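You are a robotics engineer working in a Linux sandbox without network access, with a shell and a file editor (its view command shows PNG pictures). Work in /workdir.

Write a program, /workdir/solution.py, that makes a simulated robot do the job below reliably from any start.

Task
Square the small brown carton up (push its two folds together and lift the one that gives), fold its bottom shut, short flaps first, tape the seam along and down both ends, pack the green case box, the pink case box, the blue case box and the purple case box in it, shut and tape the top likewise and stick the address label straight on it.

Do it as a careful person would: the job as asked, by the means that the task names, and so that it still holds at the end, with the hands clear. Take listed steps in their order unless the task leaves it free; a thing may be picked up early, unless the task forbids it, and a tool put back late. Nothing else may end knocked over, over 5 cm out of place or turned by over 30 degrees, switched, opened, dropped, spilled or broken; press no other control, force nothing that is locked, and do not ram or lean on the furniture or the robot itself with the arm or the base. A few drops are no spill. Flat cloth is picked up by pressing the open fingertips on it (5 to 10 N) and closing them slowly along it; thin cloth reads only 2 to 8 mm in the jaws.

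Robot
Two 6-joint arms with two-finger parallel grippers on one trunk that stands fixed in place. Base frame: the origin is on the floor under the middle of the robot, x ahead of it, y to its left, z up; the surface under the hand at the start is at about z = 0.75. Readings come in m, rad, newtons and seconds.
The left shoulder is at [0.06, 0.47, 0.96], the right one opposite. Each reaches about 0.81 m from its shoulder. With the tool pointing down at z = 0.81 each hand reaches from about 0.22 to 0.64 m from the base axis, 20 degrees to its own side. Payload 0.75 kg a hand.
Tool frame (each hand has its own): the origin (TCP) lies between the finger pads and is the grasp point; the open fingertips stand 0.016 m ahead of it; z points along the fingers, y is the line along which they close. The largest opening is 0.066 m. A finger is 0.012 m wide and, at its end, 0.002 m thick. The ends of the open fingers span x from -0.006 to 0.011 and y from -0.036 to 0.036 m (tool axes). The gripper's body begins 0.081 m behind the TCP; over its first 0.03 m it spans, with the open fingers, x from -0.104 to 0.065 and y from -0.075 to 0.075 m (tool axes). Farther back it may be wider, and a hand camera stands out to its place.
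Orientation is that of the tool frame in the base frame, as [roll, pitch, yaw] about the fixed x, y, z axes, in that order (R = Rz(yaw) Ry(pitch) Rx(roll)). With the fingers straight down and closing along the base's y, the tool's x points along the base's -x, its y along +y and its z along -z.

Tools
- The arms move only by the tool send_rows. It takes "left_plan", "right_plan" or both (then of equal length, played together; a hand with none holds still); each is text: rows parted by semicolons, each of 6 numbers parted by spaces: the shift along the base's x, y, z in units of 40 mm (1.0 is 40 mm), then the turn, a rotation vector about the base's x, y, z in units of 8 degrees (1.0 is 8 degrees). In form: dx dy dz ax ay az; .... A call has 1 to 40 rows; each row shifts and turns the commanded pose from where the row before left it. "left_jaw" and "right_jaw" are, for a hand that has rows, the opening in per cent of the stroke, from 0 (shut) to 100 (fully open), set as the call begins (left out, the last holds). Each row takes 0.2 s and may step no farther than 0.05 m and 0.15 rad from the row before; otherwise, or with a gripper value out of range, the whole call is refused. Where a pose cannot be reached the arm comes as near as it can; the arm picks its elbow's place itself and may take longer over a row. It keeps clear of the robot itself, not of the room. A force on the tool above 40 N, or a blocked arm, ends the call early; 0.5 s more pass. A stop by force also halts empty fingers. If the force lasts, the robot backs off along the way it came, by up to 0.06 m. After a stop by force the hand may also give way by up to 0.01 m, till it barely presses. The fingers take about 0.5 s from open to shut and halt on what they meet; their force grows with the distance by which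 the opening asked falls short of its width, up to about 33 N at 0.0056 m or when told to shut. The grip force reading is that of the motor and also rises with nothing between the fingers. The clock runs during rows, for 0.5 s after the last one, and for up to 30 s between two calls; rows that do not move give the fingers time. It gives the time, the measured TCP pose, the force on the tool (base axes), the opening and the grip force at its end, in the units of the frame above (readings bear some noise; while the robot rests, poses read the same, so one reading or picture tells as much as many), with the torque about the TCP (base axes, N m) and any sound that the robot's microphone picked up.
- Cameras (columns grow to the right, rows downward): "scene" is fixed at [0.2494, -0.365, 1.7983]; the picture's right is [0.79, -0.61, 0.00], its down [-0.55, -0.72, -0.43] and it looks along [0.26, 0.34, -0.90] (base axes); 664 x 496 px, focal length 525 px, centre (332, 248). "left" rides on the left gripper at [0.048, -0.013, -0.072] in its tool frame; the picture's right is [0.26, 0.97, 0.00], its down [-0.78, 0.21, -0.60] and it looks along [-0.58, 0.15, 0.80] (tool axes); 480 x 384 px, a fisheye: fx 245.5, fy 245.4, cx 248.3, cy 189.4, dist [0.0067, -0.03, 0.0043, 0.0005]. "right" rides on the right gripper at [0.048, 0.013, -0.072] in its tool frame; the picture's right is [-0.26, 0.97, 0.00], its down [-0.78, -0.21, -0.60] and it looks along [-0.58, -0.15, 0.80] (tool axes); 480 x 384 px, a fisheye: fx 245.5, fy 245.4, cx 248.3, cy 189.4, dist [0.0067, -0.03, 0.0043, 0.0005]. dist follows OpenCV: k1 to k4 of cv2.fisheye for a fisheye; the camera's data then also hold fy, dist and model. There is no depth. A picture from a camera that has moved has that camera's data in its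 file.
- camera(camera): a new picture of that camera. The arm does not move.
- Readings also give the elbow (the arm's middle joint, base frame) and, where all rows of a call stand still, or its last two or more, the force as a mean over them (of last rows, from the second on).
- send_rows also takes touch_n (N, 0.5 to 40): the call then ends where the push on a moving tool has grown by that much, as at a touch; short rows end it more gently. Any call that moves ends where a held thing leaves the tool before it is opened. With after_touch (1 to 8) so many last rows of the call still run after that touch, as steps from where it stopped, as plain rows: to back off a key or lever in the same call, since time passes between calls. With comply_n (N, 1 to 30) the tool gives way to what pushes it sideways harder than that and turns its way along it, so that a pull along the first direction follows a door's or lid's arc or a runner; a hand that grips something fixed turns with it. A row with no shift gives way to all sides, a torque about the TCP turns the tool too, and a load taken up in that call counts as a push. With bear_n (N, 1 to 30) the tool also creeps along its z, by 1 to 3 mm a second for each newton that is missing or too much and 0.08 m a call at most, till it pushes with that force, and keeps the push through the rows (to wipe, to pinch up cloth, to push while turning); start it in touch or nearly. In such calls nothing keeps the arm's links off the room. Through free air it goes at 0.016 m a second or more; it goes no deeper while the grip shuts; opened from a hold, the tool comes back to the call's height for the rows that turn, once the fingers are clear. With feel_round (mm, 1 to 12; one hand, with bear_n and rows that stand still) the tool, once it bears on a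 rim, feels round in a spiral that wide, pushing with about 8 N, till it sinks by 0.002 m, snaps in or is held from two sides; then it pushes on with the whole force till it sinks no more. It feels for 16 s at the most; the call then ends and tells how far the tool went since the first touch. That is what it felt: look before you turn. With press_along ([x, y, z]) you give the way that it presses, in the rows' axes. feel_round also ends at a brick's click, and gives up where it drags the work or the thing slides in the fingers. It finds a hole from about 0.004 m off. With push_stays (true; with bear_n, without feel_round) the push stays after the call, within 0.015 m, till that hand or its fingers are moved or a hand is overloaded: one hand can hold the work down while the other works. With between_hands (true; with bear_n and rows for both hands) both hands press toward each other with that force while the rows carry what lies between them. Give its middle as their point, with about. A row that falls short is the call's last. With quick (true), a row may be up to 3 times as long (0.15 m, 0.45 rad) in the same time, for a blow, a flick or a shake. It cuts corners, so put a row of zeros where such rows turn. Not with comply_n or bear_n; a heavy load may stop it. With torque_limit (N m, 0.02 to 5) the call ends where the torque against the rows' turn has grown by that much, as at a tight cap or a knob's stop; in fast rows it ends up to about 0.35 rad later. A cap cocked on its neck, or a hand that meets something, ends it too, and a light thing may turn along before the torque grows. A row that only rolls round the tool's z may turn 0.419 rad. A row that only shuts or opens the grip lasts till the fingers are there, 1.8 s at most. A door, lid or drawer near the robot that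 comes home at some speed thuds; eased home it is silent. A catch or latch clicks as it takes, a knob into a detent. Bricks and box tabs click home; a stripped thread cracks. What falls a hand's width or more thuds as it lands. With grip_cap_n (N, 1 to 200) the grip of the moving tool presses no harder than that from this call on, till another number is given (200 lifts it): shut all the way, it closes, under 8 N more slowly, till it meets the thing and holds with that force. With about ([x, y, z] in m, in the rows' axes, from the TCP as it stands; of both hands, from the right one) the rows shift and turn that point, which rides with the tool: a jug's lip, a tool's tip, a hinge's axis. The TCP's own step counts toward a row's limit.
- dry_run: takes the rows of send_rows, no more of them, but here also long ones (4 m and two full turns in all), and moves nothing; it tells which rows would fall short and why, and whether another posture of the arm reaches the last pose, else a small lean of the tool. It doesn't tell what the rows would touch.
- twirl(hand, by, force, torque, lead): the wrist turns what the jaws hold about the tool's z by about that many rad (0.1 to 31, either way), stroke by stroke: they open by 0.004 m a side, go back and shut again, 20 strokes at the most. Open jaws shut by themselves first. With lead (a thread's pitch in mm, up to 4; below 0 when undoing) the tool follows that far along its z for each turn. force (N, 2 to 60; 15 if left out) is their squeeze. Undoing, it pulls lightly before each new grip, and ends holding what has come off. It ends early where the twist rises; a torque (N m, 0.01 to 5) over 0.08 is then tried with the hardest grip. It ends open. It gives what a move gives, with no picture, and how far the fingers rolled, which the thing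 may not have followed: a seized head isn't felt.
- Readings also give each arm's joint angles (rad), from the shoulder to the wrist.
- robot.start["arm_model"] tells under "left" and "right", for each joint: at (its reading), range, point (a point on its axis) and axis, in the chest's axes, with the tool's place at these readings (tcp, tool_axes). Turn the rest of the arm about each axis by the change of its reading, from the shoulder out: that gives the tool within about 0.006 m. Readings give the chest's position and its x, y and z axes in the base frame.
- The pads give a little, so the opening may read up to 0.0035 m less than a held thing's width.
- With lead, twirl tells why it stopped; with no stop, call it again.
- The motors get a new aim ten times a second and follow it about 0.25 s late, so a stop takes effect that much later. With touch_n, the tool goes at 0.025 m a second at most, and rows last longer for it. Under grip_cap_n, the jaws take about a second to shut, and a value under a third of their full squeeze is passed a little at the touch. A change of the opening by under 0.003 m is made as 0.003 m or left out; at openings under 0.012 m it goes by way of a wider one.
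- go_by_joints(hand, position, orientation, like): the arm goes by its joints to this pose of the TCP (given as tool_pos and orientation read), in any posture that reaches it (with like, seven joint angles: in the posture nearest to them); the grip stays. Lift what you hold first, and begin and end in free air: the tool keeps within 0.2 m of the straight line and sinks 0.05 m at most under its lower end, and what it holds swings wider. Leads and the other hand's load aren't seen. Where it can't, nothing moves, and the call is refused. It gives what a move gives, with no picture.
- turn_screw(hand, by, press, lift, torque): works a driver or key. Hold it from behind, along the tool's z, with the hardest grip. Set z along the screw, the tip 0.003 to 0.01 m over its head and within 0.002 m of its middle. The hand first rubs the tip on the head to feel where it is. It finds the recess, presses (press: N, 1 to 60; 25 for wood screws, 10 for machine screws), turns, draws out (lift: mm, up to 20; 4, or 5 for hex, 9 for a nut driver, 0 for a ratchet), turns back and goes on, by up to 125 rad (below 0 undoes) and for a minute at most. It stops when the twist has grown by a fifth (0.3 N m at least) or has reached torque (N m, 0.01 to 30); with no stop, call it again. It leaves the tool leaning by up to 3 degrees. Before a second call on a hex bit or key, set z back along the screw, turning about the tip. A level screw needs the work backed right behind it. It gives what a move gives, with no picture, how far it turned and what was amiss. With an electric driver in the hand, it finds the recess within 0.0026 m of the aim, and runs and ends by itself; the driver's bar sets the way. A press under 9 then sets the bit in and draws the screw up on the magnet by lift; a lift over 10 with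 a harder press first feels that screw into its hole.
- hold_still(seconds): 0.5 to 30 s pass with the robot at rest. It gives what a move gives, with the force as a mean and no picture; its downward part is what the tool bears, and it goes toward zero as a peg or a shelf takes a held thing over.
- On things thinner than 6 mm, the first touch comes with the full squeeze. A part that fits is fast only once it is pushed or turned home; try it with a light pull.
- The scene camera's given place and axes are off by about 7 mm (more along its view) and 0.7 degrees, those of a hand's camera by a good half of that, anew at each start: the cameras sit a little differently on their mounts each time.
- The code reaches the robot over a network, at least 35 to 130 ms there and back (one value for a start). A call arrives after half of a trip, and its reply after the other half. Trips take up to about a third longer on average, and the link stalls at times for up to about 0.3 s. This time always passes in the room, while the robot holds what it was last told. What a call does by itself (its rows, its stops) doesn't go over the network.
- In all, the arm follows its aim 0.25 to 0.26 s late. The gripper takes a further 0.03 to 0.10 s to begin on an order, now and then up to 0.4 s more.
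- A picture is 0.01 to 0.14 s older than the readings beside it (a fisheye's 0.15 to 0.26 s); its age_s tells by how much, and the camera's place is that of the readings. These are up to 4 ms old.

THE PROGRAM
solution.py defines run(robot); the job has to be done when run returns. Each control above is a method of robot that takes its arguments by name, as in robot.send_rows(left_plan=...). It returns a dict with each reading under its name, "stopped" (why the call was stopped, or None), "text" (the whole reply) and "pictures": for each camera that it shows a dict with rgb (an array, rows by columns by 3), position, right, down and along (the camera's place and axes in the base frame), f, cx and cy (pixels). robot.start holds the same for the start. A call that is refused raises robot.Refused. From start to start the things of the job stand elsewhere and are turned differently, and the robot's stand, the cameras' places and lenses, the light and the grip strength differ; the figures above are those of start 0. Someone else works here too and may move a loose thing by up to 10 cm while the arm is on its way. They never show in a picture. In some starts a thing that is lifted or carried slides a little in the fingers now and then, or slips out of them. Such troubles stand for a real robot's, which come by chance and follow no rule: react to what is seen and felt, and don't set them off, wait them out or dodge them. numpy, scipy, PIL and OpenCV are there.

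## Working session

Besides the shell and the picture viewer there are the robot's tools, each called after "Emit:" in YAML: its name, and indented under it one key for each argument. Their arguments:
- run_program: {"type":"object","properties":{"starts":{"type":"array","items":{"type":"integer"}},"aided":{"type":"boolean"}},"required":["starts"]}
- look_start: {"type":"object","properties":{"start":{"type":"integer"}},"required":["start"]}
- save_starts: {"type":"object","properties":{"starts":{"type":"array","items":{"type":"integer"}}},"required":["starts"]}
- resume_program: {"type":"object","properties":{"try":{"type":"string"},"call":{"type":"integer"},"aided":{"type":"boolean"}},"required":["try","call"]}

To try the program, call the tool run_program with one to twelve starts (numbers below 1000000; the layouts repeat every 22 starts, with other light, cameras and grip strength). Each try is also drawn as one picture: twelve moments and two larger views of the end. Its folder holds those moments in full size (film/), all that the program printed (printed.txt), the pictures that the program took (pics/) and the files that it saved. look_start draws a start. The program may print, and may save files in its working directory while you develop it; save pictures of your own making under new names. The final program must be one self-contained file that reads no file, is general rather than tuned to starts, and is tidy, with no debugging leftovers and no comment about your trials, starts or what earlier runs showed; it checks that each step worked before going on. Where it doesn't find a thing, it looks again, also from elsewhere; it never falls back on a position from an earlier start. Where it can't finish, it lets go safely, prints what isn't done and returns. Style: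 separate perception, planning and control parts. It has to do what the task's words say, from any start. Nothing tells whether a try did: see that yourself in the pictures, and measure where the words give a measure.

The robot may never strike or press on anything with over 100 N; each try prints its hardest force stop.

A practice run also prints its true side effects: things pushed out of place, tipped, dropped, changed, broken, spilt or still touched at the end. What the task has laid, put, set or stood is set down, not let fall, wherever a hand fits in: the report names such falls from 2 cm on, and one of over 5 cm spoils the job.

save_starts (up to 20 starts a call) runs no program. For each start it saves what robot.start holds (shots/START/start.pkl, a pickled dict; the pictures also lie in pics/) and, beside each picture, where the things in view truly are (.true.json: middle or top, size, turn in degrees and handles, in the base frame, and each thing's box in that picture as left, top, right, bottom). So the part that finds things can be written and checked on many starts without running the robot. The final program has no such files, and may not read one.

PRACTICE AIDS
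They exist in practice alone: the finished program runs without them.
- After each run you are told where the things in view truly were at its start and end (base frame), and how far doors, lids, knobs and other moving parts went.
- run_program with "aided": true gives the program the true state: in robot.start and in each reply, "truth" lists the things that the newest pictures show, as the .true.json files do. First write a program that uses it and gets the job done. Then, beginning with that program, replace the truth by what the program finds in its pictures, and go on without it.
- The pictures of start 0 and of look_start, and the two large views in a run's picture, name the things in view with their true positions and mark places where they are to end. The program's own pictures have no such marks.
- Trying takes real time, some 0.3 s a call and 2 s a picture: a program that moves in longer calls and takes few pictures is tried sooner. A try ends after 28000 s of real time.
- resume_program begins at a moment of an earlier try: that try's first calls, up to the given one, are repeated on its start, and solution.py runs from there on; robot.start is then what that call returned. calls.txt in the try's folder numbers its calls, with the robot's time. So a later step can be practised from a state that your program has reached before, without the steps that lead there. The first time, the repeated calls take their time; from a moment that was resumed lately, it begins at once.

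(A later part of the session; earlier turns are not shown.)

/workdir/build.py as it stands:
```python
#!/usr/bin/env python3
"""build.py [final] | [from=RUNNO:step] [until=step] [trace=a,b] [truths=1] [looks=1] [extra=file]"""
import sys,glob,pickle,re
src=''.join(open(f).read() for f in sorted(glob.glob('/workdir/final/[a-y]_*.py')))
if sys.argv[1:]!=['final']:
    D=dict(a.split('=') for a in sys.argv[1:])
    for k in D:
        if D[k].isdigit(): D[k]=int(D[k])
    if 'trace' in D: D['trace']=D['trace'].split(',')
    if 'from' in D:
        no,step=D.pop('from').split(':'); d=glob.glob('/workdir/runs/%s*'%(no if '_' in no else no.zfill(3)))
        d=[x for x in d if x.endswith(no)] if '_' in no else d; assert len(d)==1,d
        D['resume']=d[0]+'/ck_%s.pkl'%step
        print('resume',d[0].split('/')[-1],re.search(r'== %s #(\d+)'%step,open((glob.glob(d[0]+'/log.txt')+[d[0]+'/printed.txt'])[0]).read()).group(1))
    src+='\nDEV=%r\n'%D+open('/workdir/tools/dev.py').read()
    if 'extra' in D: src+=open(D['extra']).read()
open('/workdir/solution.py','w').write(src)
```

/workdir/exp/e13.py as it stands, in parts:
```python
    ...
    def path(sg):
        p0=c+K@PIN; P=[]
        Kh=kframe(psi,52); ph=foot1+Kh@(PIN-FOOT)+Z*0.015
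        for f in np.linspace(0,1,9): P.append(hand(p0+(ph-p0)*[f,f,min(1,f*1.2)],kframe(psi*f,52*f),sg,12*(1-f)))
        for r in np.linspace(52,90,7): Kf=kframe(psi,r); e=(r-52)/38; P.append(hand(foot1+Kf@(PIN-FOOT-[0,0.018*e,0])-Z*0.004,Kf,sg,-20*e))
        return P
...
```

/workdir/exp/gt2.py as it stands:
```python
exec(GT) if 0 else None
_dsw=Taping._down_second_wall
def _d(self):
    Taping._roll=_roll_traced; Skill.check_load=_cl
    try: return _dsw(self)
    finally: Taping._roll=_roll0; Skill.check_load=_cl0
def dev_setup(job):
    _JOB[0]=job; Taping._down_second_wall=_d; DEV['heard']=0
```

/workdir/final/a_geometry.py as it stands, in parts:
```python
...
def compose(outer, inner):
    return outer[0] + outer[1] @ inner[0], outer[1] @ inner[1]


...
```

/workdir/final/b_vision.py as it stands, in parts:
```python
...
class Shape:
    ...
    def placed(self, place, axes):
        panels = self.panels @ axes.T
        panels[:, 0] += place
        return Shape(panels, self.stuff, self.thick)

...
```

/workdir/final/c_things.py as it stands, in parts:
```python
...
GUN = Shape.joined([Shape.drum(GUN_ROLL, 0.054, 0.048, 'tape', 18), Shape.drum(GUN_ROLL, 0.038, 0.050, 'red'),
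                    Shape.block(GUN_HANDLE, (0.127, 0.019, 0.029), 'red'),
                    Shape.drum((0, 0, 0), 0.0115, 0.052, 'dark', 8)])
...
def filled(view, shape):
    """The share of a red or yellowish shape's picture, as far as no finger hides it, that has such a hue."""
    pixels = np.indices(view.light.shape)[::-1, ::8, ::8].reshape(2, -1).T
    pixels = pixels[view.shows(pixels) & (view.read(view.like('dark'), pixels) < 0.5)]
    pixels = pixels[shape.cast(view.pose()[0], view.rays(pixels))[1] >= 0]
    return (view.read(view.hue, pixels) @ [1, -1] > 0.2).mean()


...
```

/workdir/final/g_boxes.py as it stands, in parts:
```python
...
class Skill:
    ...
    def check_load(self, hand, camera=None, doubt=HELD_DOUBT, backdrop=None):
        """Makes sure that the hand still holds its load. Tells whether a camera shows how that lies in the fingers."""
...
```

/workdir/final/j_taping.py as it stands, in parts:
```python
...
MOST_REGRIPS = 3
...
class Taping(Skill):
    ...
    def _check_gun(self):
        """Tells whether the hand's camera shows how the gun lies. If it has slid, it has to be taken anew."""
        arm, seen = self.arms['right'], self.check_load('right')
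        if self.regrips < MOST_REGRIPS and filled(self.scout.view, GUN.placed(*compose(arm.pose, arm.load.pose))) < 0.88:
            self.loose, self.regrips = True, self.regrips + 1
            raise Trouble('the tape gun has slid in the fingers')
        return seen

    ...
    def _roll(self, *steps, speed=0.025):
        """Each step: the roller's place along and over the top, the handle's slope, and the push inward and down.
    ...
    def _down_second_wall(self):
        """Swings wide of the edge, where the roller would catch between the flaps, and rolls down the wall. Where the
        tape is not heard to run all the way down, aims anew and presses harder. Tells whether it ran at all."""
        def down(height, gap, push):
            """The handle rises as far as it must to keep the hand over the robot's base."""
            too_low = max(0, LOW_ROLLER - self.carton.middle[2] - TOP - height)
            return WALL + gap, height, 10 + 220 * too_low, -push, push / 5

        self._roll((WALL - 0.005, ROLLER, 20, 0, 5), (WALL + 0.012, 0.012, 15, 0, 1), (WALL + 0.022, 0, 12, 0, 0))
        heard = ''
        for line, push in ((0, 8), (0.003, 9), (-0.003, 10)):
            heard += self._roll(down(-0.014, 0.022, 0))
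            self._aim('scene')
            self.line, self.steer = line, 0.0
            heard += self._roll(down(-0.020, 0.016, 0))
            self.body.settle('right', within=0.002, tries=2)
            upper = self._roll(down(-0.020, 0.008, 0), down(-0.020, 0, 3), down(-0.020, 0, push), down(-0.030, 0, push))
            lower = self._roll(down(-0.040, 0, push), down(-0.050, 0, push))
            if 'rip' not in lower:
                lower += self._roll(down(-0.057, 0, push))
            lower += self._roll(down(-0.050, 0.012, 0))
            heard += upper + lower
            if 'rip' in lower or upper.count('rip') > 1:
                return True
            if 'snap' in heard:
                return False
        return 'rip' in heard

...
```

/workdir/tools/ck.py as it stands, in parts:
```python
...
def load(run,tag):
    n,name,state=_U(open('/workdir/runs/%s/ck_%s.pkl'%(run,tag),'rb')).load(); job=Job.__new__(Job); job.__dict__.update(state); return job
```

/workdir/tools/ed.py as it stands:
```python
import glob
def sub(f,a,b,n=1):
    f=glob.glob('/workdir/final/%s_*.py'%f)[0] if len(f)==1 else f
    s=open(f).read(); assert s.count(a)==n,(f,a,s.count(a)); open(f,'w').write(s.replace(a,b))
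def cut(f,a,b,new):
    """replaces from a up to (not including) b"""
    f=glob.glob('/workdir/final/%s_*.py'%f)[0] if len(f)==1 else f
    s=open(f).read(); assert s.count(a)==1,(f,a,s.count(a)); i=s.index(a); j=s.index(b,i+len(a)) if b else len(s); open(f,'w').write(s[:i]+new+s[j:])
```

```bash
cd /workdir; cat tools/rips.py; ls runs | tail -30; python3 tools/rips.py 112_start68 112_start70 112_start71 2>&1 | cut -c1-260 | head -60
```

```text
import sys,re,glob
for d in sorted(sum([glob.glob('/workdir/runs/%s_start*'%r) for r in sys.argv[1:]],[])):
    L=open(d+'/log.txt').read().split('\n'); last=0; ev=[]
    cams={int(l.split()[0]) for l in open(d+'/calls.txt') if 'camera' in l and l.split()[0].isdigit()}
    for l in L:
        m=re.match(r'== (\S+) #(\d+)',l)
        if m:
            if re.match(r'(bottom|top)_tape',m[1]):
                e=dict(ev); print(d.split('/')[-1][:3],d.split('start')[-1].rjust(2),m[1][:1]+m[1][-1].strip('e').ljust(1),''.join('c' if k in cams else e.get(k,'.') for k in range(last+1,int(m[2]))))
            last=int(m[2]); ev=[]
        m=re.match(r'\s+#(\d+) heard (.*)',l)
        if m: ev.append((int(m[1]),'B' if 'rip' in m[2] and 'snap' in m[2] else 'r' if 'rip' in m[2] else 'S' if 'snap' in m[2] else '?'))
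110_start47
110_start59
110_start60
110_start61
110_start62
110_start63
110_start64
110_start65
111_start64
112_start66
112_start67
112_start68
112_start70
112_start71
112_start73
112_start74
112_start76
112_start86
113_start67
114_start67
115_start68
116_start67
117_start86
118_start86
119_start86
120_start67
121_start67
122_start67
123_start67
124_start67
```

```bash
cd /workdir; cat final/e_control.py final/y_job.py
```

```text
# ======================================================================================
# Control: soft joints with sag and friction, and the cameras
# ======================================================================================

ROW_TIME = 0.2
STIFFNESS = np.array([170, 200, 350, 70, 300, 20.0])
SAG = np.array([0, 3.9, 1.5, 15, 7, 0]) * 1e-3
PLAY = np.array([2.2, 10, 6.8, 2.2, 4, 2.2]) * 1e-3
PLAY_UNDER_LOAD = np.array([0, 1.25, 0, 0, 0, 0]) * 1e-3
MOST_TRIM = np.array([0.01] * 3 + [0.07] * 3)


class Halt(Trouble):
    """The robot ended a move early."""


class Arm:
    """One arm: its true joint angles as wanted and as read, and the pose that the robot aims at."""

    def __init__(self, hand, world):
        self.hand, self.world = hand, world
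        self.reading = self.goal = self.aim = self.anchor = None
        self.push, self.side, self.trim = np.zeros(3), np.ones(6), np.zeros(6)
        self.opening = self.gap = WIDE
        self.load = None

    @property
    def joints(self):
        return self.reading + self.world.offsets(self.hand)

    @property
    def pose(self):
        return fk(self.hand, self.joints)

    @property
    def wanted(self):
        return fk(self.hand, self.goal)

    @property
    def lag(self):
        """How far the hand is off its wanted place."""
        return self.pose[0] - self.wanted[0]

    def balls(self, opening=None):
        balls = hand_balls(self.hand, self.gap if opening is None else opening)
        return balls if self.load is None else np.vstack([balls, placed_balls(self.load.balls, self.load.pose)])

    def rest_here(self):
        """After a stop the robot aims at the pose that it reads."""
        self.goal = self.anchor = self.joints
        self.aim, self.push, self.trim = fk(self.hand, self.reading), np.zeros(3), np.zeros(6)

    def aim_for(self, q, push):
        """The pose to command so that the arm gets to q and pushes with that force there."""
        (at, axes), points, joint_axes = chain(self.hand, q)

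        def torque(place, force):
            return (np.cross(joint_axes, place - points) * force).sum(1)

        elbow, wrist = points[2:4]
        weight = (torque(0.3 * points[1] + 0.7 * elbow, -7.8 * Z) * (np.arange(6) < 2)
                  + torque((elbow + wrist) / 2, -7.4 * Z) * (np.arange(6) < 3)
                  + torque(wrist + axes @ [-0.008, 0, 0.085], -7.4 * Z))
        if self.load is None:
            target = q + torque(at + axes[:, 2] * TIP, push) / STIFFNESS
        else:
            target = q + (torque(at + axes @ self.load.pose[0], push)
                          + torque(at + axes @ self.load.middle, self.load.weight * Z)) / STIFFNESS
        moved = (target - self.anchor) * self.side
        self.side = np.where(moved < -0.0015, -self.side, self.side)
        self.anchor = np.where((moved > 0) | (moved < -0.0015), target, self.anchor)
        lead = self.side * (PLAY + PLAY_UNDER_LOAD * np.abs(weight)) - SAG * weight
        at, axes = fk(self.hand, target + lead - self.world.offsets(self.hand))
        return at + self.trim[:3], turn(self.trim[3:]) @ axes

    def leg(self, step, speed, spin):
        """For a step, given as joint angles or as (place, axes[, push]): its count of rows, and its points."""
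        start, pose, pushed = self.goal, self.wanted, self.push
        straight = isinstance(step, tuple)
        end = step[:2] if straight else fk(self.hand, step)
        push = np.array(step[2], float) if straight and len(step) > 2 else np.zeros(3)
        far, angle = norm(end[0] - pose[0]), norm(rotvec(end[1] @ pose[1].T))
        if not straight:
            change = np.abs(step - start)
            far, angle = max(far, change[:3].max() * 0.4), max(angle, change.max())

        def point(share):
            q = nearest(self.hand, between(pose, end, share), self.goal) if straight else start + (step - start) * share
            if q is None or np.abs(q - self.goal).max() > 1.0:
                raise Trouble(f'the {self.hand} arm cannot follow its way')
            self.goal, self.push = q, pushed + (push - pushed) * share
            return self.aim_for(q, self.push)

        time = max(far / speed, math.degrees(angle) / spin, norm(push - pushed) / 25)
        return max(1, math.ceil(time / ROW_TIME - 1e-6)), point


class Load:
    """A held thing: its pose in the tool's frame, its shape, the balls that wrap it, and its weight.
    `rest` are joint angles at which it can be held out of the way."""

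    def __init__(self, name, pose, shape, balls, weight, rest=None):
        self.name, self.pose, self.shape, self.balls, self.weight, self.rest = name, pose, shape, balls, weight, rest

    @property
    def middle(self):
        return self.pose[0] + self.pose[1] @ self.balls[:, :3].mean(0)


class Body:
    """Both arms and the cameras."""

    def __init__(self, robot, world):
        self.robot, self.world = robot, world
        self.arms = {hand: Arm(hand, world) for hand in HANDS}
        self.heard, self.adrift = '', set(HANDS)
        self._read(robot.start)
        for arm in self.arms.values():
            arm.rest_here()

    def _read(self, reply):
        for hand, arm in self.arms.items():
            arm.reading = np.delete(np.array(reply[f'{hand}_joint angles'], float), 2)
            arm.gap = reply[f'{hand}_finger_gap']
        self.heard += str(reply.get('heard') or '')

    def _send(self, aims, openings, options):
        """Sends each hand through its list of commanded poses. Card that merely brushes past both fingers
        makes the robot stop as for a lost load; the move then goes on from there."""
        arms, last = [self.arms[hand] for hand in aims], [self.arms[hand].aim for hand in aims]
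        rows, short = [], set()
        for k, poses in enumerate(zip(*aims.values())):
            steps = np.array([np.r_[(p - q) / 0.04, rotvec(R @ S.T) / math.radians(8)]
                              for (p, R), (q, S) in zip(poses, last)])
            parts = math.ceil(max(np.linalg.norm(steps.reshape(-1, 3), axis=1).max() / 1.04, 1e-3))
            rows, last = rows + [(k, steps / parts)] * parts, poses
        for hand, opening in openings.items():
            self.arms[hand].opening = opening
            options = {**options, f'{hand}_jaw': min(100.0, 100 * opening / WIDE)}
        for first in range(0, len(rows), 40):
            plans = {f'{hand}_plan': '; '.join(' '.join(f'{v:.5f}' for v in steps[i])
                                               for _, steps in rows[first:first + 40])
                     for i, hand in enumerate(aims)}
            reply = self.robot.send_rows(**plans, **options)
            self._read(reply)
            short.update(hand for hand in aims if f'{hand} hand out of reach' in reply['text'])
            if not reply['stopped']:
                continue
            self.adrift.update(aims)
            brushed = re.search(r'row (\d+) \((left|right) hand\): the held thing left', reply['stopped'])
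            if not brushed or self.arms[brushed[2]].load is not None:
                for arm in arms:
                    arm.rest_here()
                raise Halt(reply['stopped'])
            for arm in arms:
                arm.aim = fk(arm.hand, arm.reading)
            k = rows[min(first + int(brushed[1]), len(rows)) - 1][0]
            return self._send({hand: poses[k:] for hand, poses in aims.items()}, openings, options)
        for arm, pose in zip(arms, last):
            arm.aim = arm.aim_for(arm.joints, arm.push) if arm.hand in short else pose
        self.adrift |= short

    def move(self, speed=0.06, spin=30, jaws=None, rest=0, grip=None, **ways):
        """Takes the hands through their steps together. `jaws` are openings; `rest` is a time at the end."""
        ways = {hand: way if isinstance(way, list) else [way] for hand, way in ways.items()}
        arms = [self.arms[hand] for hand in HANDS if hand in ways or hand in (jaws or {})]
        before = [(arm.goal, arm.push, arm.side, arm.anchor) for arm in arms]
        aims = {arm.hand: [] for arm in arms}
        try:
            for k in range(max(map(len, ways.values()), default=0)):
                legs = {hand: self.arms[hand].leg(way[k], speed, spin) for hand, way in ways.items() if k < len(way)}
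                count = max(rows for rows, _ in legs.values())
                for arm, share in itertools.product(arms, np.arange(1, count + 1) / count):
                    so_far = aims[arm.hand]
                    so_far.append(legs[arm.hand][1](share) if arm.hand in legs else (so_far or [arm.aim])[-1])
        except Trouble:
            for arm, state in zip(arms, before):
                arm.goal, arm.push, arm.side, arm.anchor = state
            raise
        for arm in arms:
            aims[arm.hand] += (aims[arm.hand] or [arm.aim])[-1:] * max(round(rest / ROW_TIME), not ways)
        self._send(aims, jaws or {}, {} if grip is None else {'grip_cap_n': grip})

    def settle(self, *hands, within=0.0015, tries=3):
        """In free air: takes out what the hands are still off their wanted poses."""
        for _ in range(tries):
            aims = {}
            for arm in (self.arms[hand] for hand in hands):
                (at, axes), (want_at, want_axes) = arm.pose, arm.wanted
                if norm(tip_of(arm.pose) - tip_of(arm.wanted)) > within or norm(rotvec(axes @ want_axes.T)) > 0.015:
                    short = arm.goal - arm.joints
                    arm.side = np.where(np.abs(short) > 0.003, np.sign(short), arm.side)
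                    missing = np.r_[want_at - at, rotvec(want_axes @ axes.T)]
                    arm.trim = np.clip(arm.trim + 0.8 * missing, -MOST_TRIM, MOST_TRIM)
                    aims[arm.hand] = [arm.aim_for(arm.goal, arm.push)]
            if not aims:
                return
            self._send(aims, {}, {})

    def room(self, hand, without=(), opening=None, bare=False):
        """The room as the hand finds it now, but for the named things or the other arm; `bare` leaves its load out."""
        arm, other = self.arms[hand], self.arms[OTHER[hand]]
        shapes = [self.world.shape(name) for name in self.world.things if name not in without]
        other_arm = None if other.hand in without else arm_balls(other.hand, other.joints, other.balls())
        top = None if arm.load is None else arm.load.pose[1][:, 2]
        balls = hand_balls(hand, opening) if bare else arm.balls(opening)
        return Room(hand, balls, shapes, self.world.wall, other_arm, top)

    def _by_joints(self, hand, q):
        """Has the robot itself take the arm to q by its joints, after which its aim is known. Tells whether it did."""
        arm = self.arms[hand]
        place, axes = arm.aim_for(q, np.zeros(3))
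        try:
            reply = self.robot.go_by_joints(hand=hand, position=place.tolist(), like=np.insert(q, 2, 0).tolist(),
                                            orientation=Rotation.from_matrix(axes).as_euler('xyz').tolist())
        except self.robot.Refused:
            return False
        self._read(reply)
        if reply['stopped']:
            arm.rest_here()
            raise Halt(reply['stopped'])
        arm.goal, arm.aim, arm.push = q, (place, axes), np.zeros(3)
        self.adrift.discard(hand)
        return True

    def travel(self, hand, goal, opening=None):
        """Takes a hand through free air to those joint angles. Rows cannot lead the wrist through its straight
        position, so that part of the way is gone by the joints."""
        arm, jaws = self.arms[hand], None if opening is None else {hand: opening}
        speed, spin = (0.16, 36) if arm.load is None else (0.1, 25)
        for _ in range(3):
            room = self.room(hand, opening=max(arm.gap, opening or 0))
            way, arm.trim = [arm.goal, *free_way(room, arm.goal, goal)], np.zeros(6)
            if hand in self.adrift and room.clearance(arm.joints) > 0.03:
                self._by_joints(hand, arm.goal)
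            steps = []
            for a, b in zip(way, way[1:]):
                if a[4] * b[4] < 0:
                    before, after = (a + (b - a) * np.clip((a[4] - side * np.sign(a[4])) / (a[4] - b[4]), 0, 1)
                                     for side in (0.3, -0.3))
                    self.move(speed, spin, jaws, **{hand: steps + [before]})
                    self._by_joints(hand, after)
                    steps = []
                steps.append(b)
            self.move(speed, spin, jaws, **{hand: steps})
            off = arm.joints - goal
            if abs(goal[4]) < 0.3:
                off[[3, 5]] = off[3] + off[5]
            if np.abs(off).max() < 0.25:
                return
            arm.goal = arm.anchor = arm.joints
        raise Trouble(f'the {hand} arm did not get where it was sent')

    def approach(self, hand, make, options, opening=None, least=0.004, **room):
        """Chooses among the options and goes to the first pose of the best. Gives that option's arguments."""
        arguments, q, _ = choose(self.room(hand, opening=opening, **room), make, options, self.arms[hand].goal, least)
        self.travel(hand, q, opening)
        return arguments

    def listen(self):
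        """The sounds since this was last asked."""
        heard, self.heard = self.heard, ''
        return heard

    def wait(self, seconds):
        self._read(self.robot.hold_still(seconds=seconds))

    def view(self, camera):
        picture = self.robot.camera(camera=camera)['pictures'][camera]
        return self.world.view(camera, picture, self.arms[camera].reading if camera in HANDS else None)



# ======================================================================================
# The job
# ======================================================================================

MOST_TRIES = 10
# How far the short flaps are bent in; at the top the boxes are under them.
SHORT_BEND = {'bottom': 137, 'top': 124}


class Job:
    """Chooses each step from how things stand, so that a step that went wrong is simply chosen again."""

    def __init__(self, robot):
        self.world = World()
        self.body = Body(robot, self.world)
        self.scout = Scout(self.body)
        self.boxes, self.erecting, self.folding, self.taping, self.labelling = [
            kind(self.body, self.scout) for kind in (Boxes, Erecting, Folding, Taping, Labelling)]
        self.tries, self.upset = collections.Counter(), False

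    def _opening(self, carton):
        if carton.shear > -9:
            return 'stand', self.erecting.stand_up
        if near := self.boxes.in_way(0.56):
            return 'clear ' + near[0], lambda: self.boxes.clear_away(near)
        if carton.is_flat and self.tries['flat'] < 4 and self.erecting.better_place():
            return 'flat', self.erecting.place_flat
        if far := self.boxes.in_way():
            return 'clear ' + far[0], lambda: self.boxes.clear_away(far)
        return 'square', self.erecting.square

    def _at(self, station, name, step):
        """The step, unless the carton has first to be brought to the station."""
        if self.erecting.stands_at(station):
            return name, step
        return 'slide to ' + name, lambda: self.erecting.slide(station)

    def _closing(self, carton, end):
        if carton.upper[[LEFT, RIGHT]].min() < 60:
            return self._at(FOLDING_STATION, end + ' short', lambda: self.folding.short_flaps(SHORT_BEND[end]))
        if carton.upper[NEAR] < 26:
            return self._at(FOLDING_STATION, end + ' fork', self.folding.bend_near_flap)
        if carton.upper[[NEAR, FAR]].min() < 44:
            return self._at(FOLDING_STATION, end + ' long', self.folding.long_flaps)
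        return self._at(TAPING_STATION, end + ' tape', lambda: self.taping.tape(end))

    def _on_carton(self):
        """The next step for the carton, or None."""
        carton, sealed = Carton(self.world['carton']), self.taping.sealed
        if carton.roll:
            return ('flip', self.erecting.turn_over) if sealed else self._opening(carton)
        end = 'top' if carton.lower.min() > 45 else 'bottom'
        if astray := self.boxes.in_way():
            return 'clear ' + astray[0], lambda: self.boxes.clear_away(astray)
        for colour in COLOURS:
            if end == 'top' and colour not in self.boxes.packed:
                return self._at(PACKING_STATION, colour, lambda: self.boxes.pack(colour))
        if end not in self.taping.taped:
            return self._closing(carton, end)
        if end not in sealed:
            return end + ' inspect', lambda: self.taping.inspect(end)
        if end == 'bottom':
            return self._at(PACKING_STATION, 'flip', self.erecting.turn_over)
        if self.body.arms['left'].load is not None:
            return 'label', self.labelling.stick
        if not self.labelling.laid:
            return self._at(TAPING_STATION, 'peel', self.labelling.take)
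        return ('label inspect', self.labelling.inspect) if self.labelling.skew is None else None

    def next_step(self):
        """The name and the action of what is to be done now, or None when nothing is left."""
        if self.upset:
            return 'recover', self.recover
        if not self.scout.surveyed:
            return 'survey', self.scout.survey
        step = self._on_carton()
        needs_gun = step is not None and step[0] in ('bottom tape', 'top tape')
        if self.body.arms['right'].load is not None:
            return step if needs_gun and not self.taping.loose else ('gun back', self.taping.put_gun)
        return ('gun', self.taping.take_gun) if needs_gun or 'gun' in self.world.fallen else step

    def _hands_off(self):
        for hand in HANDS:
            self.boxes.back_off(hand)

    def recover(self):
        """Takes the hands off what they touch, and finds out how things stand."""
        self._hands_off()
        self.boxes.set_down_held()
        if self.scout.surveyed:
            self.scout.take_stock()
            self.boxes.look_inside()
            for name in sorted(self.scout.lying - set(self.world.things)):
                self.scout.search(name)
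        self.upset, self.tries['recover'] = False, 0

    def attempt(self, name, step):
        self.tries[name] += 1
        try:
            step()
        except (Trouble, self.body.robot.Refused, ArithmeticError, LookupError, ValueError) as trouble:
            print(f'Trouble at "{name}": {trouble}')
            self.upset = True

    def undone(self):
        skew = self.labelling.skew
        done = {'squaring the carton': 'carton' in self.world and Carton(self.world['carton']).shear > -9,
                **{f'shutting and taping the {end}': end in self.taping.sealed for end in ('bottom', 'top')},
                **{f'packing the {colour} box': colour in self.boxes.packed for colour in COLOURS},
                'putting the tape gun back': 'gun' in self.scout.lying - self.world.fallen,
                'sticking the label on straight': skew is not None and abs(skew) < MOST_SKEW}
        return [what for what, is_done in done.items() if not is_done]

    def leave(self):
        """Puts down whatever is still held, and takes the hands out of the way."""
        if self.upset:
            self.attempt('hands off', self._hands_off)
        self.attempt('box down', self.boxes.set_down_held)
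        for arm in self.body.arms.values():
            if arm.load is not None and arm.load.name not in COLOURS:
                self.attempt('put back', self.taping.put_gun if arm.load.name == 'gun' else self.labelling.put_back)
            self.attempt('park', functools.partial(self.scout.park, arm.hand))

    def work(self):
        while (step := self.next_step()) and self.tries[step[0]] < MOST_TRIES:
            self.attempt(*step)
        self.leave()
        print('Not done: ' + ', '.join(self.undone()) if self.undone() else 'The job is done.')


def run(robot):
    Job(robot).work()
```

```bash
cd /workdir; python3 tools/rips.py 110 112 120 121 122 123 124 2>&1 | cut -c1-200; cat exp/gt.py | head -60; cat /tmp/gt2.py 2>/dev/null | head -50
```

```text
110 47 b  .c...c...c.c.r..r.r..rrr..........rrrr.....c.c....r......c.c.....r...S....
110 47 t  .c...c..c.c.....rrr....rrr.......rrrr.....c.c...r..r..S....
110 59 b  .c.....c..c.c..r.r.r...rrr........rrrr.....c.c...r..r..S....
110 59 t  .c...c..c.c..r..rr...rrr..........rrrr.....c.c..r........c.c.....r.B.S....
110 60 b  .c...c...c.c....r..rr...rrr..........rrrr.....c.c...r...r..S....
110 60 t  .c.....c..c.c....rr.rr....rr..........rrrr.....c.c..r...r..S....
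110 61 b  .c.....c...c.c.r..r....rrr........rrrr.....c.c..r..r...S....
110 61 t  .c...c..c.c...rr.r...rrr........rrrr.....c.c..r.r.r..S....
110 62 b  .c...c...c.c.....rr.r...rrr........rrrr.....c.c..r..r...S....
110 62 t  .c.....c..c.c.....rr.r...rrr........rrrrr....c.c..r..r.B.S....
110 63 b  .c...c..c.c..rr.....rrr.........rrrr.....c.c....rr...S....
110 63 t  .c.....c..c.c.....rr.r...rrr.......rrrr.....c.c..r...r..S....
110 64 b  .c...c...c.c....rr....rrr........rrrr.....c.c..r..r...S....
110 64 t  .c.....c..c.c.....rr.....rrr..........rrrr.....c.c..r...r..S....
110 65 b  .c...c...c.c...rr.r...rrr..........rrrr.....c.c..r..r...S....
110 65 t  .c.....c..c.c...rr.r...rrr........rrrr.....c.c..r...r..S....
112 66 b  .c...c...c.c....r.r....rrr.r......rrrr.....c.c..r.r......c.c...rr......c.c..r..r...S....
112 66 t  .c...c..c.c...r.r.r...rrr.........rrrr.....c.c...r....r.S....
112 67 b  .c...c...c.c....rr.r...rrr........rrrr.....c.c..r..r...S....
112 67 t  .c.....c..c.c.r.rr....rrr.........rrrr.....c.c..r........c.c...........c.c...........c.c..........S....
112 67 t2 .c...c..c.c.....rrr....rrr.......rrrr.....c.c...r.......c.c...........c.c...........c.c..........S....
112 67 t3 .c.....c..c.c......
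112 68 b  .c....c...c.c....rr.....rrr........rrrr.....c.c..r........c.c...........c.c...........c.c..........S....
112 68 b2 .c.....c...c.c....r.r.....rrr........rrrr.....c.c...........c.c......r..S....
112 68 t  .c...c..c.c.....rr.....rrr........rrrr.....c.c..r........c.c...........c.c...........c.c..........S....
112 68 t2 .c.....c..c.c......r.....rrr..........rrrr.....c.c...........c.c...r.......c.c...........c.c..........S....
112 68 t3 .c...c..c.c.....r.......c.c......r.....rrr........rrrr.....c.c...........c.c...........c.c...........c.c..........S....
112 68 t4 ...c....c..c.c.....r.r....rrr..........rrrr.....c.c...........c.c...........c.c...........c.c..........S....
112 68 t5 ...c...c..c.c.....r.......c.cS....r.r...rrr.........rrrr.....c.c...r.......c.c...........c.c...........c.c..........S....
112 70 b  .c.....c..c.c..r.rr...rrr.......rrrrr.....c.c..r..r...S....
112 70 t  .c....c..c.c.....r.rr...rrr..........rrrr.....c.c..rr..r..S....
112 71 b  .c.....c...c.c.....rr.....rrr..........rrrrr....c.c..r..r...S....
112 71 t  .c.....c..c.c.....rr.r...rrr..........rrrrr....c.c..r..rB..S....
112 74 b  .c...c..c.c..rr.r...rrr..........rrrr.....c.c...r.r...S....
112 74 t  .c...c..c.c....rr.r...rrr........rrrr.....c.c..r...r..S....
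112 76 b  .c....c..c.c.r.rr....rrr........rrrr.....c.c..r..r...S....
112 76 t  .c.....c..c.c.....rr..r..rrr..........rrrr.....c.c..r........c.c........B.S....
112 76 t2 .c...c..c.c.....rr.....rrr..........rrrrr....c.c..r..rB..S....
112 86 b  .c...c...c.c.r.r.r...rrr..........rrrr.....c.c...r.r...S....
112 86 t  .c...c..c.c..r.r.r...rrr.......rrrr.....c.c..r........c.c...........c.c...........c.c..........S....
112 86 t2 .c...c..c.c.....rrr....rrr.......rrrr.....c.c...r..r..S....
120 67 t  .c...c..c.c...r.r.r...rrr........rrrr.....c.c....r...B.S....
121 67 t  ....c..c..c..c..c..c...c..c..c..c..c.cc.cc.c........cc..cc...c........cc.cc.c........cc.c.......cc.........cc.cc..c.........cc..cc.c........cc..ccc................cc..c..c..c..cc..ccc.......
122 67 t  ....c..c..c..c..c..c...c..c..c..c..c.cc.cc.c........cc..cc...c........cc.cc.c........cc.c.......cc.........cc.cc..c.........cc..cc.c........cc..ccc................cc..c..c..c..cc..ccc.......

def _tc(fresh):
    T={t['name'][19:]:t for t in fresh if 'carton' in t['name']}; A=[];B=[]
    for n,t in T.items():
        if n.endswith('flap') and 'pivot' in t:
            s,e=n.split()[:2]; e=1 if e=='top' else -1
            A.append({'front':(0,-.085,.0505*e),'back':(0,.085,.0505*e),'left':(.12,0,.047*e),'right':(-.12,0,.047*e)}[s]); B.append(t['pivot'])
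    if len(A)<3: return None
    A=np.array(A);B=np.array(B); R=Rotation.align_vectors(B-B.mean(0),A-A.mean(0))[0].as_matrix(); return B.mean(0)-R@A.mean(0),R,T
def gun_true(job,G0):
    from scipy.optimize import least_squares
    p=job.body.robot; p.camera(camera='scene'); t=[t for t in p.fresh if 'gun' in t['name']]
    c=_tc(p.fresh)
    if c is not None: job._c=c
    if not t or 'handles' not in t[0] or not hasattr(job,'_c'): return 'no gun'
    t=t[0]; v=unit(np.array(t['handles'][0])-t['centre'])
    def res(w):
        G=turn(w)@G0
        return np.r_[G@unit([-93.5,-17,0])-v,math.acos(min(1,G[2,2]))-math.radians(t['tilt']),0.5*math.hypot(G[0,0],G[1,0])*math.radians(wrap(math.degrees(math.atan2(G[1,0],G[0,0]))-t['yaw'])),0.01*w]
    G=turn(least_squares(res,np.zeros(3)).x)@G0; o=np.array(t['centre'])+G@[0.1415,-0.0505,0]
    cc,R,T=job._c; al=R[:,0]*np.sign(R[:,0]@job.taping.carton.along); nr=np.cross(Z,al); d=o-cc
    end='bottom' if R[2,2]<0 else 'top'
    fl=' '.join('%.0f'%T[k]['now'] if k in T else '?' for k in ['%s %s flap'%(s,e) for e in (end,{'top':'bottom','bottom':'top'}[end]) for s in ('front','back')])
    return 'a%.0f n%.0f h%.0f al%.0f roll%.0f |C%s %.0f %.0f y%.0f fl %s'%(d@al*1e3,d@nr*1e3,(d[2]-TOP)*1e3,math.degrees(math.atan2(-G[2,0],-G[:,0]@al)),math.degrees(math.asin(G[2,2])),'' if c is not None else '?',cc[0]*1e3,cc[1]*1e3,heading(al)-90,fl)
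_JOB=[None]
def _roll_traced(self,*steps,speed=0.025):
    all_=''
    for s in steps:
        h=_roll0(self,s,speed=speed); all_+=h; arm=self.arms['right']; e=(compose(arm.pose,arm.load.pose)[0]-self.carton.at(0,0,TOP))*1e3; c=self.carton
        print('#%d'%self.body.robot.n,'(%.0f %.0f %d %d %d)'%(s[0]*1e3,s[1]*1e3,*s[2:5]),'kin %.0f %.0f %.0f'%(e@c.along,e@c.near,e[2]),'>',gun_true(_JOB[0],compose(arm.wanted,arm.load.pose)[1]).split(' fl')[0],h)
    return all_
_roll0=Taping._roll
_cl0=Skill.check_load
def _cl(self,hand,camera=None,*a):
    arm=self.arms[hand]; p=arm.load.pose; r=_cl0(self,hand,camera,*a); d=compose(inverse(p),arm.load.pose); print('  fit',camera,r,np.round(d[0]*1e3),np.round(np.degrees(rotvec(d[1])),1)); return r
def dev_setup(job):
    _JOB[0]=job; Taping._roll=_roll_traced; Skill.check_load=_cl; DEV['heard']=0

def _tc(fresh):
    T={t['name'][19:]:t for t in fresh if 'carton' in t['name']}; A=[];B=[]
    for n,t in T.items():
        if n.endswith('flap') and 'pivot' in t:
            s,e=n.split()[:2]; e=1 if e=='top' else -1
            A.append({'front':(0,-.085,.0505*e),'back':(0,.085,.0505*e),'left':(.12,0,.047*e),'right':(-.12,0,.047*e)}[s]); B.append(t['pivot'])
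    if len(A)<3: return None
    A=np.array(A);B=np.array(B); R=Rotation.align_vectors(B-B.mean(0),A-A.mean(0))[0].as_matrix(); return B.mean(0)-R@A.mean(0),R,T
def gun_true(job,G0):
    from scipy.optimize import least_squares
    p=job.body.robot; p.camera(camera='scene'); t=[t for t in p.fresh if 'gun' in t['name']]
    c=_tc(p.fresh)
    if c is not None: job._c=c
    if not t or 'handles' not in t[0] or not hasattr(job,'_c'): return 'no gun'
    t=t[0]; v=unit(np.array(t['handles'][0])-t['centre'])
    def res(w):
        G=turn(w)@G0
        return np.r_[G@unit([-93.5,-17,0])-v,math.acos(min(1,G[2,2]))-math.radians(t['tilt']),0.5*math.hypot(G[0,0],G[1,0])*math.radians(wrap(math.degrees(math.atan2(G[1,0],G[0,0]))-t['yaw'])),0.01*w]
    G=turn(least_squares(res,np.zeros(3)).x)@G0; o=np.array(t['centre'])+G@[0.1415,-0.0505,0]
    cc,R,T=job._c; al=R[:,0]*np.sign(R[:,0]@job.taping.carton.along); nr=np.cross(Z,al); d=o-cc
    end='bottom' if R[2,2]<0 else 'top'
    fl=' '.join('%.0f'%T[k]['now'] if k in T else '?' for k in ['%s %s flap'%(s,e) for e in (end,{'top':'bottom','bottom':'top'}[end]) for s in ('front','back')])
    return 'a%.0f n%.0f h%.0f al%.0f roll%.0f |C%s %.0f %.0f y%.0f fl %s'%(d@al*1e3,d@nr*1e3,(d[2]-TOP)*1e3,math.degrees(math.atan2(-G[2,0],-G[:,0]@al)),math.degrees(math.asin(G[2,2])),'' if c is not None else '?',cc[0]*1e3,cc[1]*1e3,heading(al)-90,fl)
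_JOB=[None]
def _roll_traced(self,*steps,speed=0.025):
    all_=''
    for s in steps:
        h=_roll0(self,s,speed=speed); all_+=h; arm=self.arms['right']; e=(compose(arm.pose,arm.load.pose)[0]-self.carton.at(0,0,TOP))*1e3; c=self.carton
        print('#%d'%self.body.robot.n,'(%.0f %.0f %d %d %d)'%(s[0]*1e3,s[1]*1e3,*s[2:5]),'kin %.0f %.0f %.0f'%(e@c.along,e@c.near,e[2]),'>',gun_true(_JOB[0],compose(arm.wanted,arm.load.pose)[1]).split(' fl')[0],h)
    return all_
_roll0=Taping._roll
_cl0=Skill.check_load
def _cl(self,hand,camera=None,*a):
    arm=self.arms[hand]; p=arm.load.pose; r=_cl0(self,hand,camera,*a); d=compose(inverse(p),arm.load.pose); print('  fit',camera,r,np.round(d[0]*1e3),np.round(np.degrees(rotvec(d[1])),1)); return r
def dev_setup(job):
    _JOB[0]=job; Taping._roll=_roll_traced; Skill.check_load=_cl; DEV['heard']=0
_dsw=Taping._down_second_wall
def _d(self):
    Taping._roll=_roll_traced; Skill.check_load=_cl
    try: return _dsw(self)
    finally: Taping._roll=_roll0; Skill.check_load=_cl0
def dev_setup(job):
    _JOB[0]=job; Taping._down_second_wall=_d; DEV['heard']=0
```

```bash
cd /workdir; python3 - <<'E'
import sys; sys.path.insert(0,'tools')
from ed import *
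sub('j',"for line, push in ((0, 8), (0.003, 9), (-0.003, 10)):","for line, push in ((0, 8), (0.007, 9), (-0.005, 10)):")
sub('j',"""            lower += self._roll(down(-0.050, 0.012, 0))
            heard += upper + lower
""","""            heard += upper + lower + self._roll(down(-0.050, 0.012, 0))
""")
sub('j',"""        arm, seen = self.arms['right'], self.check_load('right')
        if self.regrips < MOST_REGRIPS and filled(self.scout.view, GUN.placed(*compose(arm.pose, arm.load.pose))) < 0.88:
""","""        arm, seen = self.arms['right'], self.check_load('right')
        gun = GUN.placed(*compose(arm.pose, arm.load.pose))
        if self.regrips < MOST_REGRIPS and filled(self.scout.view, gun) < 0.88:
""")
E
python3 tools/wrap.py; timeout 560 python3 tools/mock2.py 0-5 2>&1 | tail -20 | cut -c1-200
```

```text
120 120 120 121 84 126  0 (12s) FAILED gun #183 AttributeError("'NoneType' object has no attribute 'light'") filled:698 < _check_gun:2426 < take_gun:2420 
 1 (13s) FAILED gun #189 AttributeError("'NoneType' object has no attribute 'light'") filled:698 < _check_gun:2426 < take_gun:2420 
 2 (12s) FAILED gun #183 AttributeError("'NoneType' object has no attribute 'light'") filled:698 < _check_gun:2426 < take_gun:2420 
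 3 (13s) FAILED gun #190 AttributeError("'NoneType' object has no attribute 'light'") filled:698 < _check_gun:2426 < take_gun:2420 
 4 (15s) FAILED gun #183 AttributeError("'NoneType' object has no attribute 'light'") filled:698 < _check_gun:2426 < take_gun:2420 
 5 (13s) FAILED gun #169 AttributeError("'NoneType' object has no attribute 'light'") filled:698 < _check_gun:2426 < take_gun:2420 
```

```bash
cd /workdir; cat tools/mock2.py | head -90; cat tools/wrap.py; awk 'length>120{print FILENAME":"FNR": "$0}' final/*.py
```

```text
"""mock2.py starts(a-b,c) [until] : kinematic dry run of final/"""
import sys,glob,pickle,io,contextlib,time,os
os.environ['OMP_NUM_THREADS']=os.environ['OPENBLAS_NUM_THREADS']='1'
def one(s):
    G={'__name__':'m'}; exec(open('/workdir/tools/F.py').read(),G); N=G['true_numbers'](G['truth'](s))
    src=''.join(open(f).read() for f in sorted(glob.glob('/workdir/final/[a-y]_*.py')))
    D={'mock':1,'heard':0,'keep':0,'until':sys.argv[2] if len(sys.argv)>2 else None,'trace':sys.argv[3].split(',') if len(sys.argv)>3 else None}
    exec(compile(src+'\nDEV=%r\n'%D+open('/workdir/tools/dev.py').read()+open('/workdir/tools/mock_hooks.py').read(),'sol','exec'),G)
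    out=io.StringIO(); t=time.time()
    with contextlib.redirect_stdout(out): G['mock'](pickle.load(open('/workdir/shots/%d/start.pkl'%s,'rb')),N)
    return '%2d (%.0fs) %s'%(s,time.time()-t,out.getvalue().strip())
if __name__=='__main__':
    S=[]
    for p in sys.argv[1].split(','): a=p.split('-'); S+=range(int(a[0]),int(a[-1])+1)
    from multiprocessing import Pool
    with Pool(min(len(S),os.cpu_count())) as P:
        import re; seen={}
        for o in P.imap(one,S):
            head,_,rest=o.rpartition('\n') if '\n' in o else (o[:9],'',o[9:])
            notes=[n for n in rest.split(' ',2)[-1].split('; ') if n and abs(seen.get(n.rsplit(' ',1)[0],99)-float(n.rsplit(' ',1)[1]))>3] if rest.count(' ')>2 and 'reach' in rest else []
            seen.update({n.rsplit(' ',1)[0]:float(n.rsplit(' ',1)[1]) for n in notes})
            if 'FAILED' in head or notes or len(sys.argv)>3: print(head.replace('has no room for the next move','')[:400 if len(sys.argv)<4 else None],'; '.join(notes))
"""wraps lines over 120 columns inside brackets; the syntax tree must stay the same"""
import glob,ast,tokenize,io
W=120
def once(src,skip):
    lines=src.split('\n'); toks=list(tokenize.generate_tokens(io.StringIO(src).readline))
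    for n,l in enumerate(lines,1):
        if len(l)<=W or l in skip: continue
        stack=[]; C=[]; prev=None
        for t in toks:
            if t.start[0]>n: break
            if t.start[0]==n and stack and prev and prev.end[0]==n and t.type not in (tokenize.NL,tokenize.NEWLINE):
                kind=None
                if t.string=='for': kind=0
                elif t.string in('if','else','and','or'): kind=1
                elif prev.string==',' and t.string not in ')]}': kind=1
                elif t.string in '+-' and t.string and l[t.end[1]]==' ': kind=2.5
                if kind is not None:
                    a,b=l[:t.start[1]].rstrip(),' '*stack[-1]+l[t.start[1]:]
                    if len(a)<=W and len(b)<=W and len(a)>stack[-1]+8: C.append((len(stack)*3+kind-len(a)/200,a,b))
            if t.type==tokenize.OP and t.string in '([{': stack.append(t.end[1])
            elif t.type==tokenize.OP and t.string in ')]}': stack.pop()
            prev=t
        if C:
            _,a,b=min(C); lines[n-1:n]=[a,b]; print('  '+a+'\n  '+b); return '\n'.join(lines)
        skip.add(l)
for f in sorted(glob.glob('/workdir/final/[a-y]_*.py')):
    src=old=open(f).read(); skip=set()
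    while (new:=once(src,skip)): src=new
    assert ast.dump(ast.parse(src))==ast.dump(ast.parse(old)); open(f,'w').write(src)
```

```bash
cd /workdir; cat tools/mock_hooks.py | head -70
```

```text
import sys
class _Mock:
    class Refused(Exception): pass
    def __init__(s,start):
        s.start=start; s.q={h:np.delete(np.array(start[h+'_joint angles']),2) for h in HANDS}; s.cmd={h:fk(h,s.q[h]) for h in HANDS}; s.gap=dict.fromkeys(HANDS,WIDE); s.held=dict.fromkeys(HANDS,0); s.t=0; s.job=None; s.worst={}
    def reply(s):
        r={'stopped':None,'text':'','heard':'rip','time_s':s.t}
        for h in HANDS: r.update({h+'_joint angles':np.insert(s.q[h],2,0),h+'_finger_gap':s.gap[h],h+'_contact_force':[0,0,0]})
        return r
    def note(s,key,c,lim):
        if c<lim:
            f=sys._getframe(); names=[]
            while f: names.append(f); f=f.f_back
            f=[f for f in names if isinstance(f.f_locals.get('self'),(Skill,Scout))][0]
            k='%s:%d %s'%(f.f_code.co_name,f.f_lineno,key); s.worst[k]=min(s.worst.get(k,9),c)
    def send_rows(s,**a):
        rows={h:np.array([[float(x) for x in r.split()] for r in a[h+'_plan'].split(';')]) for h in HANDS if h+'_plan' in a}
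        assert len({len(r) for r in rows.values()})==1; b=s.job.body; w=s.job.world
        for h in rows:
            assert np.linalg.norm(rows[h][:,:3],axis=1).max()*.04<=.05 and np.linalg.norm(rows[h][:,3:],axis=1).max()*math.radians(8)<=.15
            if h+'_jaw' in a:
                g=a[h+'_jaw']/100*WIDE; p,R=fk(h,s.q[h])
                if g>=s.held[h]: s.held[h]=0
                if g<s.gap[h] and not s.held[h]:
                    for n,wd in [(c,.054) for c in COLOURS]+[('gun',.0216)]:
                        if n in w and g<wd<s.gap[h] and w.shape(n).distance(p[None])[0]<.021: s.held[h]=wd
                s.gap[h]=max(g,s.held[h])
        for k in range(len(rows[h])):
            for h in rows:
                r=rows[h][k]; s.cmd[h]=(s.cmd[h][0]+r[:3]*.04,turn(r[3:]*math.radians(8))@s.cmd[h][1]); q=nearest(h,s.cmd[h],s.q[h])
                assert q is not None and np.abs(q-s.q[h]).max()<1,'jump %s %s'%(s.q[h],q)
                s.q[h]=q
            s.t+=.2
            if k%2==0:
                for h in rows:
                    balls=arm_balls(h,s.q[h],b.arms[h].balls(s.gap[h])); o=OTHER[h]
                    s.note(h[0]+' arms',gaps(balls,arm_balls(o,s.q[o],b.arms[o].balls(s.gap[o]))).min(),.004)
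                    if b.arms[h].load is not None and b.arms[h].load.name in COLOURS and (w['carton'][4] or w['carton'][10]<45): s.high=max(getattr(s,'high',0),compose(s.cmd[h],b.arms[h].load.pose)[0][2]-.769)
                    s.note(h[0]+' furniture',(FURNITURE.distance(balls[:,:3])-balls[:,3]).min(),.004)
                    s.note(h[0]+' wall',(balls[:,1]-balls[:,3]).min()-w.wall,.004)
                    s.note(h[0]+' reach',.6-stretch(h,s.cmd[h]),.015); s.note(h[0]+' q5',abs(s.q[h][4])/1e3,.00012)
                    for n in w.things:
                        if n!='carton' and not (n in COLOURS+('gun',) and w.shape(n).distance(s.cmd[h][0][None])[0]<.03): s.note(h[0]+' '+n,(w.shape(n).distance(balls[:,:3])-balls[:,3]).min(),.002)
        s.t+=.5; return s.reply()
    def go_by_joints(s,hand,position,orientation,like):
        s.cmd[hand]=(np.array(position),Rotation.from_euler('xyz',orientation).as_matrix()); s.q[hand]=nearest(hand,s.cmd[hand],np.delete(like,2)); s.t+=1.5; return s.reply()
    def hold_still(s,seconds): s.t+=seconds; return s.reply()
def mock(start,N):
    SAG[:]=0; PLAY[:]=0; PLAY_UNDER_LOAD[:]=0; STIFFNESS[:]=1e9; m=_Mock(start)
    if 'gun' not in N: c=Carton(N['carton']); N['gun']=np.array([.62,corners(c.shape)[:,1].min()-.165,GUN_HEIGHT,5,0,0])
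    def look(self,camera,sought=None):
        for n in self.lying:
            if n not in self.world: self.world.expect(n,N[n],np.ones(len(N[n])))
        if not self.surveyed: self.world.wall=self.world['gun'][1]-WALL_BEYOND_GUN
        return dict.fromkeys(self.world.things,True)
    Scout.look=look; World.unsure=lambda s,h:0
    init=Job.__init__
    def init2(self,robot): init(self,robot); m.job=self
    Job.__init__=init2
    if 'mock_more' in globals(): mock_more(m)
    job=run(m)
    sys.stderr.write('%.0f '%(m.high*1e3))
    print('t%.0f n%d'%(m.t,job.body.robot.n),'; '.join('%s %.1f'%(k,v*1e3) for k,v in m.worst.items()))
def mock_more(m):
    Skill.check_load=lambda self,*a:True
    Skill.confirm=lambda self:None
    globals()['print']=lambda *a:a[0]=='tape' or _print(*a)
    globals()['tape_on']=lambda *a:1
    globals()['print']=lambda *a:a[0].startswith('The job') or _print(*a)
```

```bash
cd /workdir; echo "    globals()['filled']=lambda *a:1" >> tools/mock_hooks.py; timeout 570 python3 tools/mock2.py 0-21 2>&1 | tail -20 | cut -c1-250; ./build.py troubles=14; cat tools/sum.sh
```

```text
121 84 126 119 126 126 126 84 118 92 118 120 120 120 126 85 85 84 92 135 130 128  1 (30s)  pack:1908 l reach 14.1; take:2670 l feeder -1.8; take:2674 l feeder -19.8
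17 (24s)  pick:1777 r reach 13.7
#!/bin/bash
# sum.sh RUN: the steps of each start in one line
for d in $(ls -d /workdir/runs/$1_start* | sort -V); do echo "-- ${d##*start}"; grep -E "^== |tape (left|right) [02]|Trouble|STOP|recognised|thud|FAILED" $d/log.txt | sed -E 's/ #[0-9]+ t[0-9]+//; s/^== //; s/stopped in row [0-9]+ //; s/; the commanded.*//; s/tape (left|right) [02] //; s/clear_/c_/; s/bottom_/b_/; s/slide_to_/>/; s/the held thing left the tool/left/' | tr '\n' ' ' | tr -s ' '; echo; done
```

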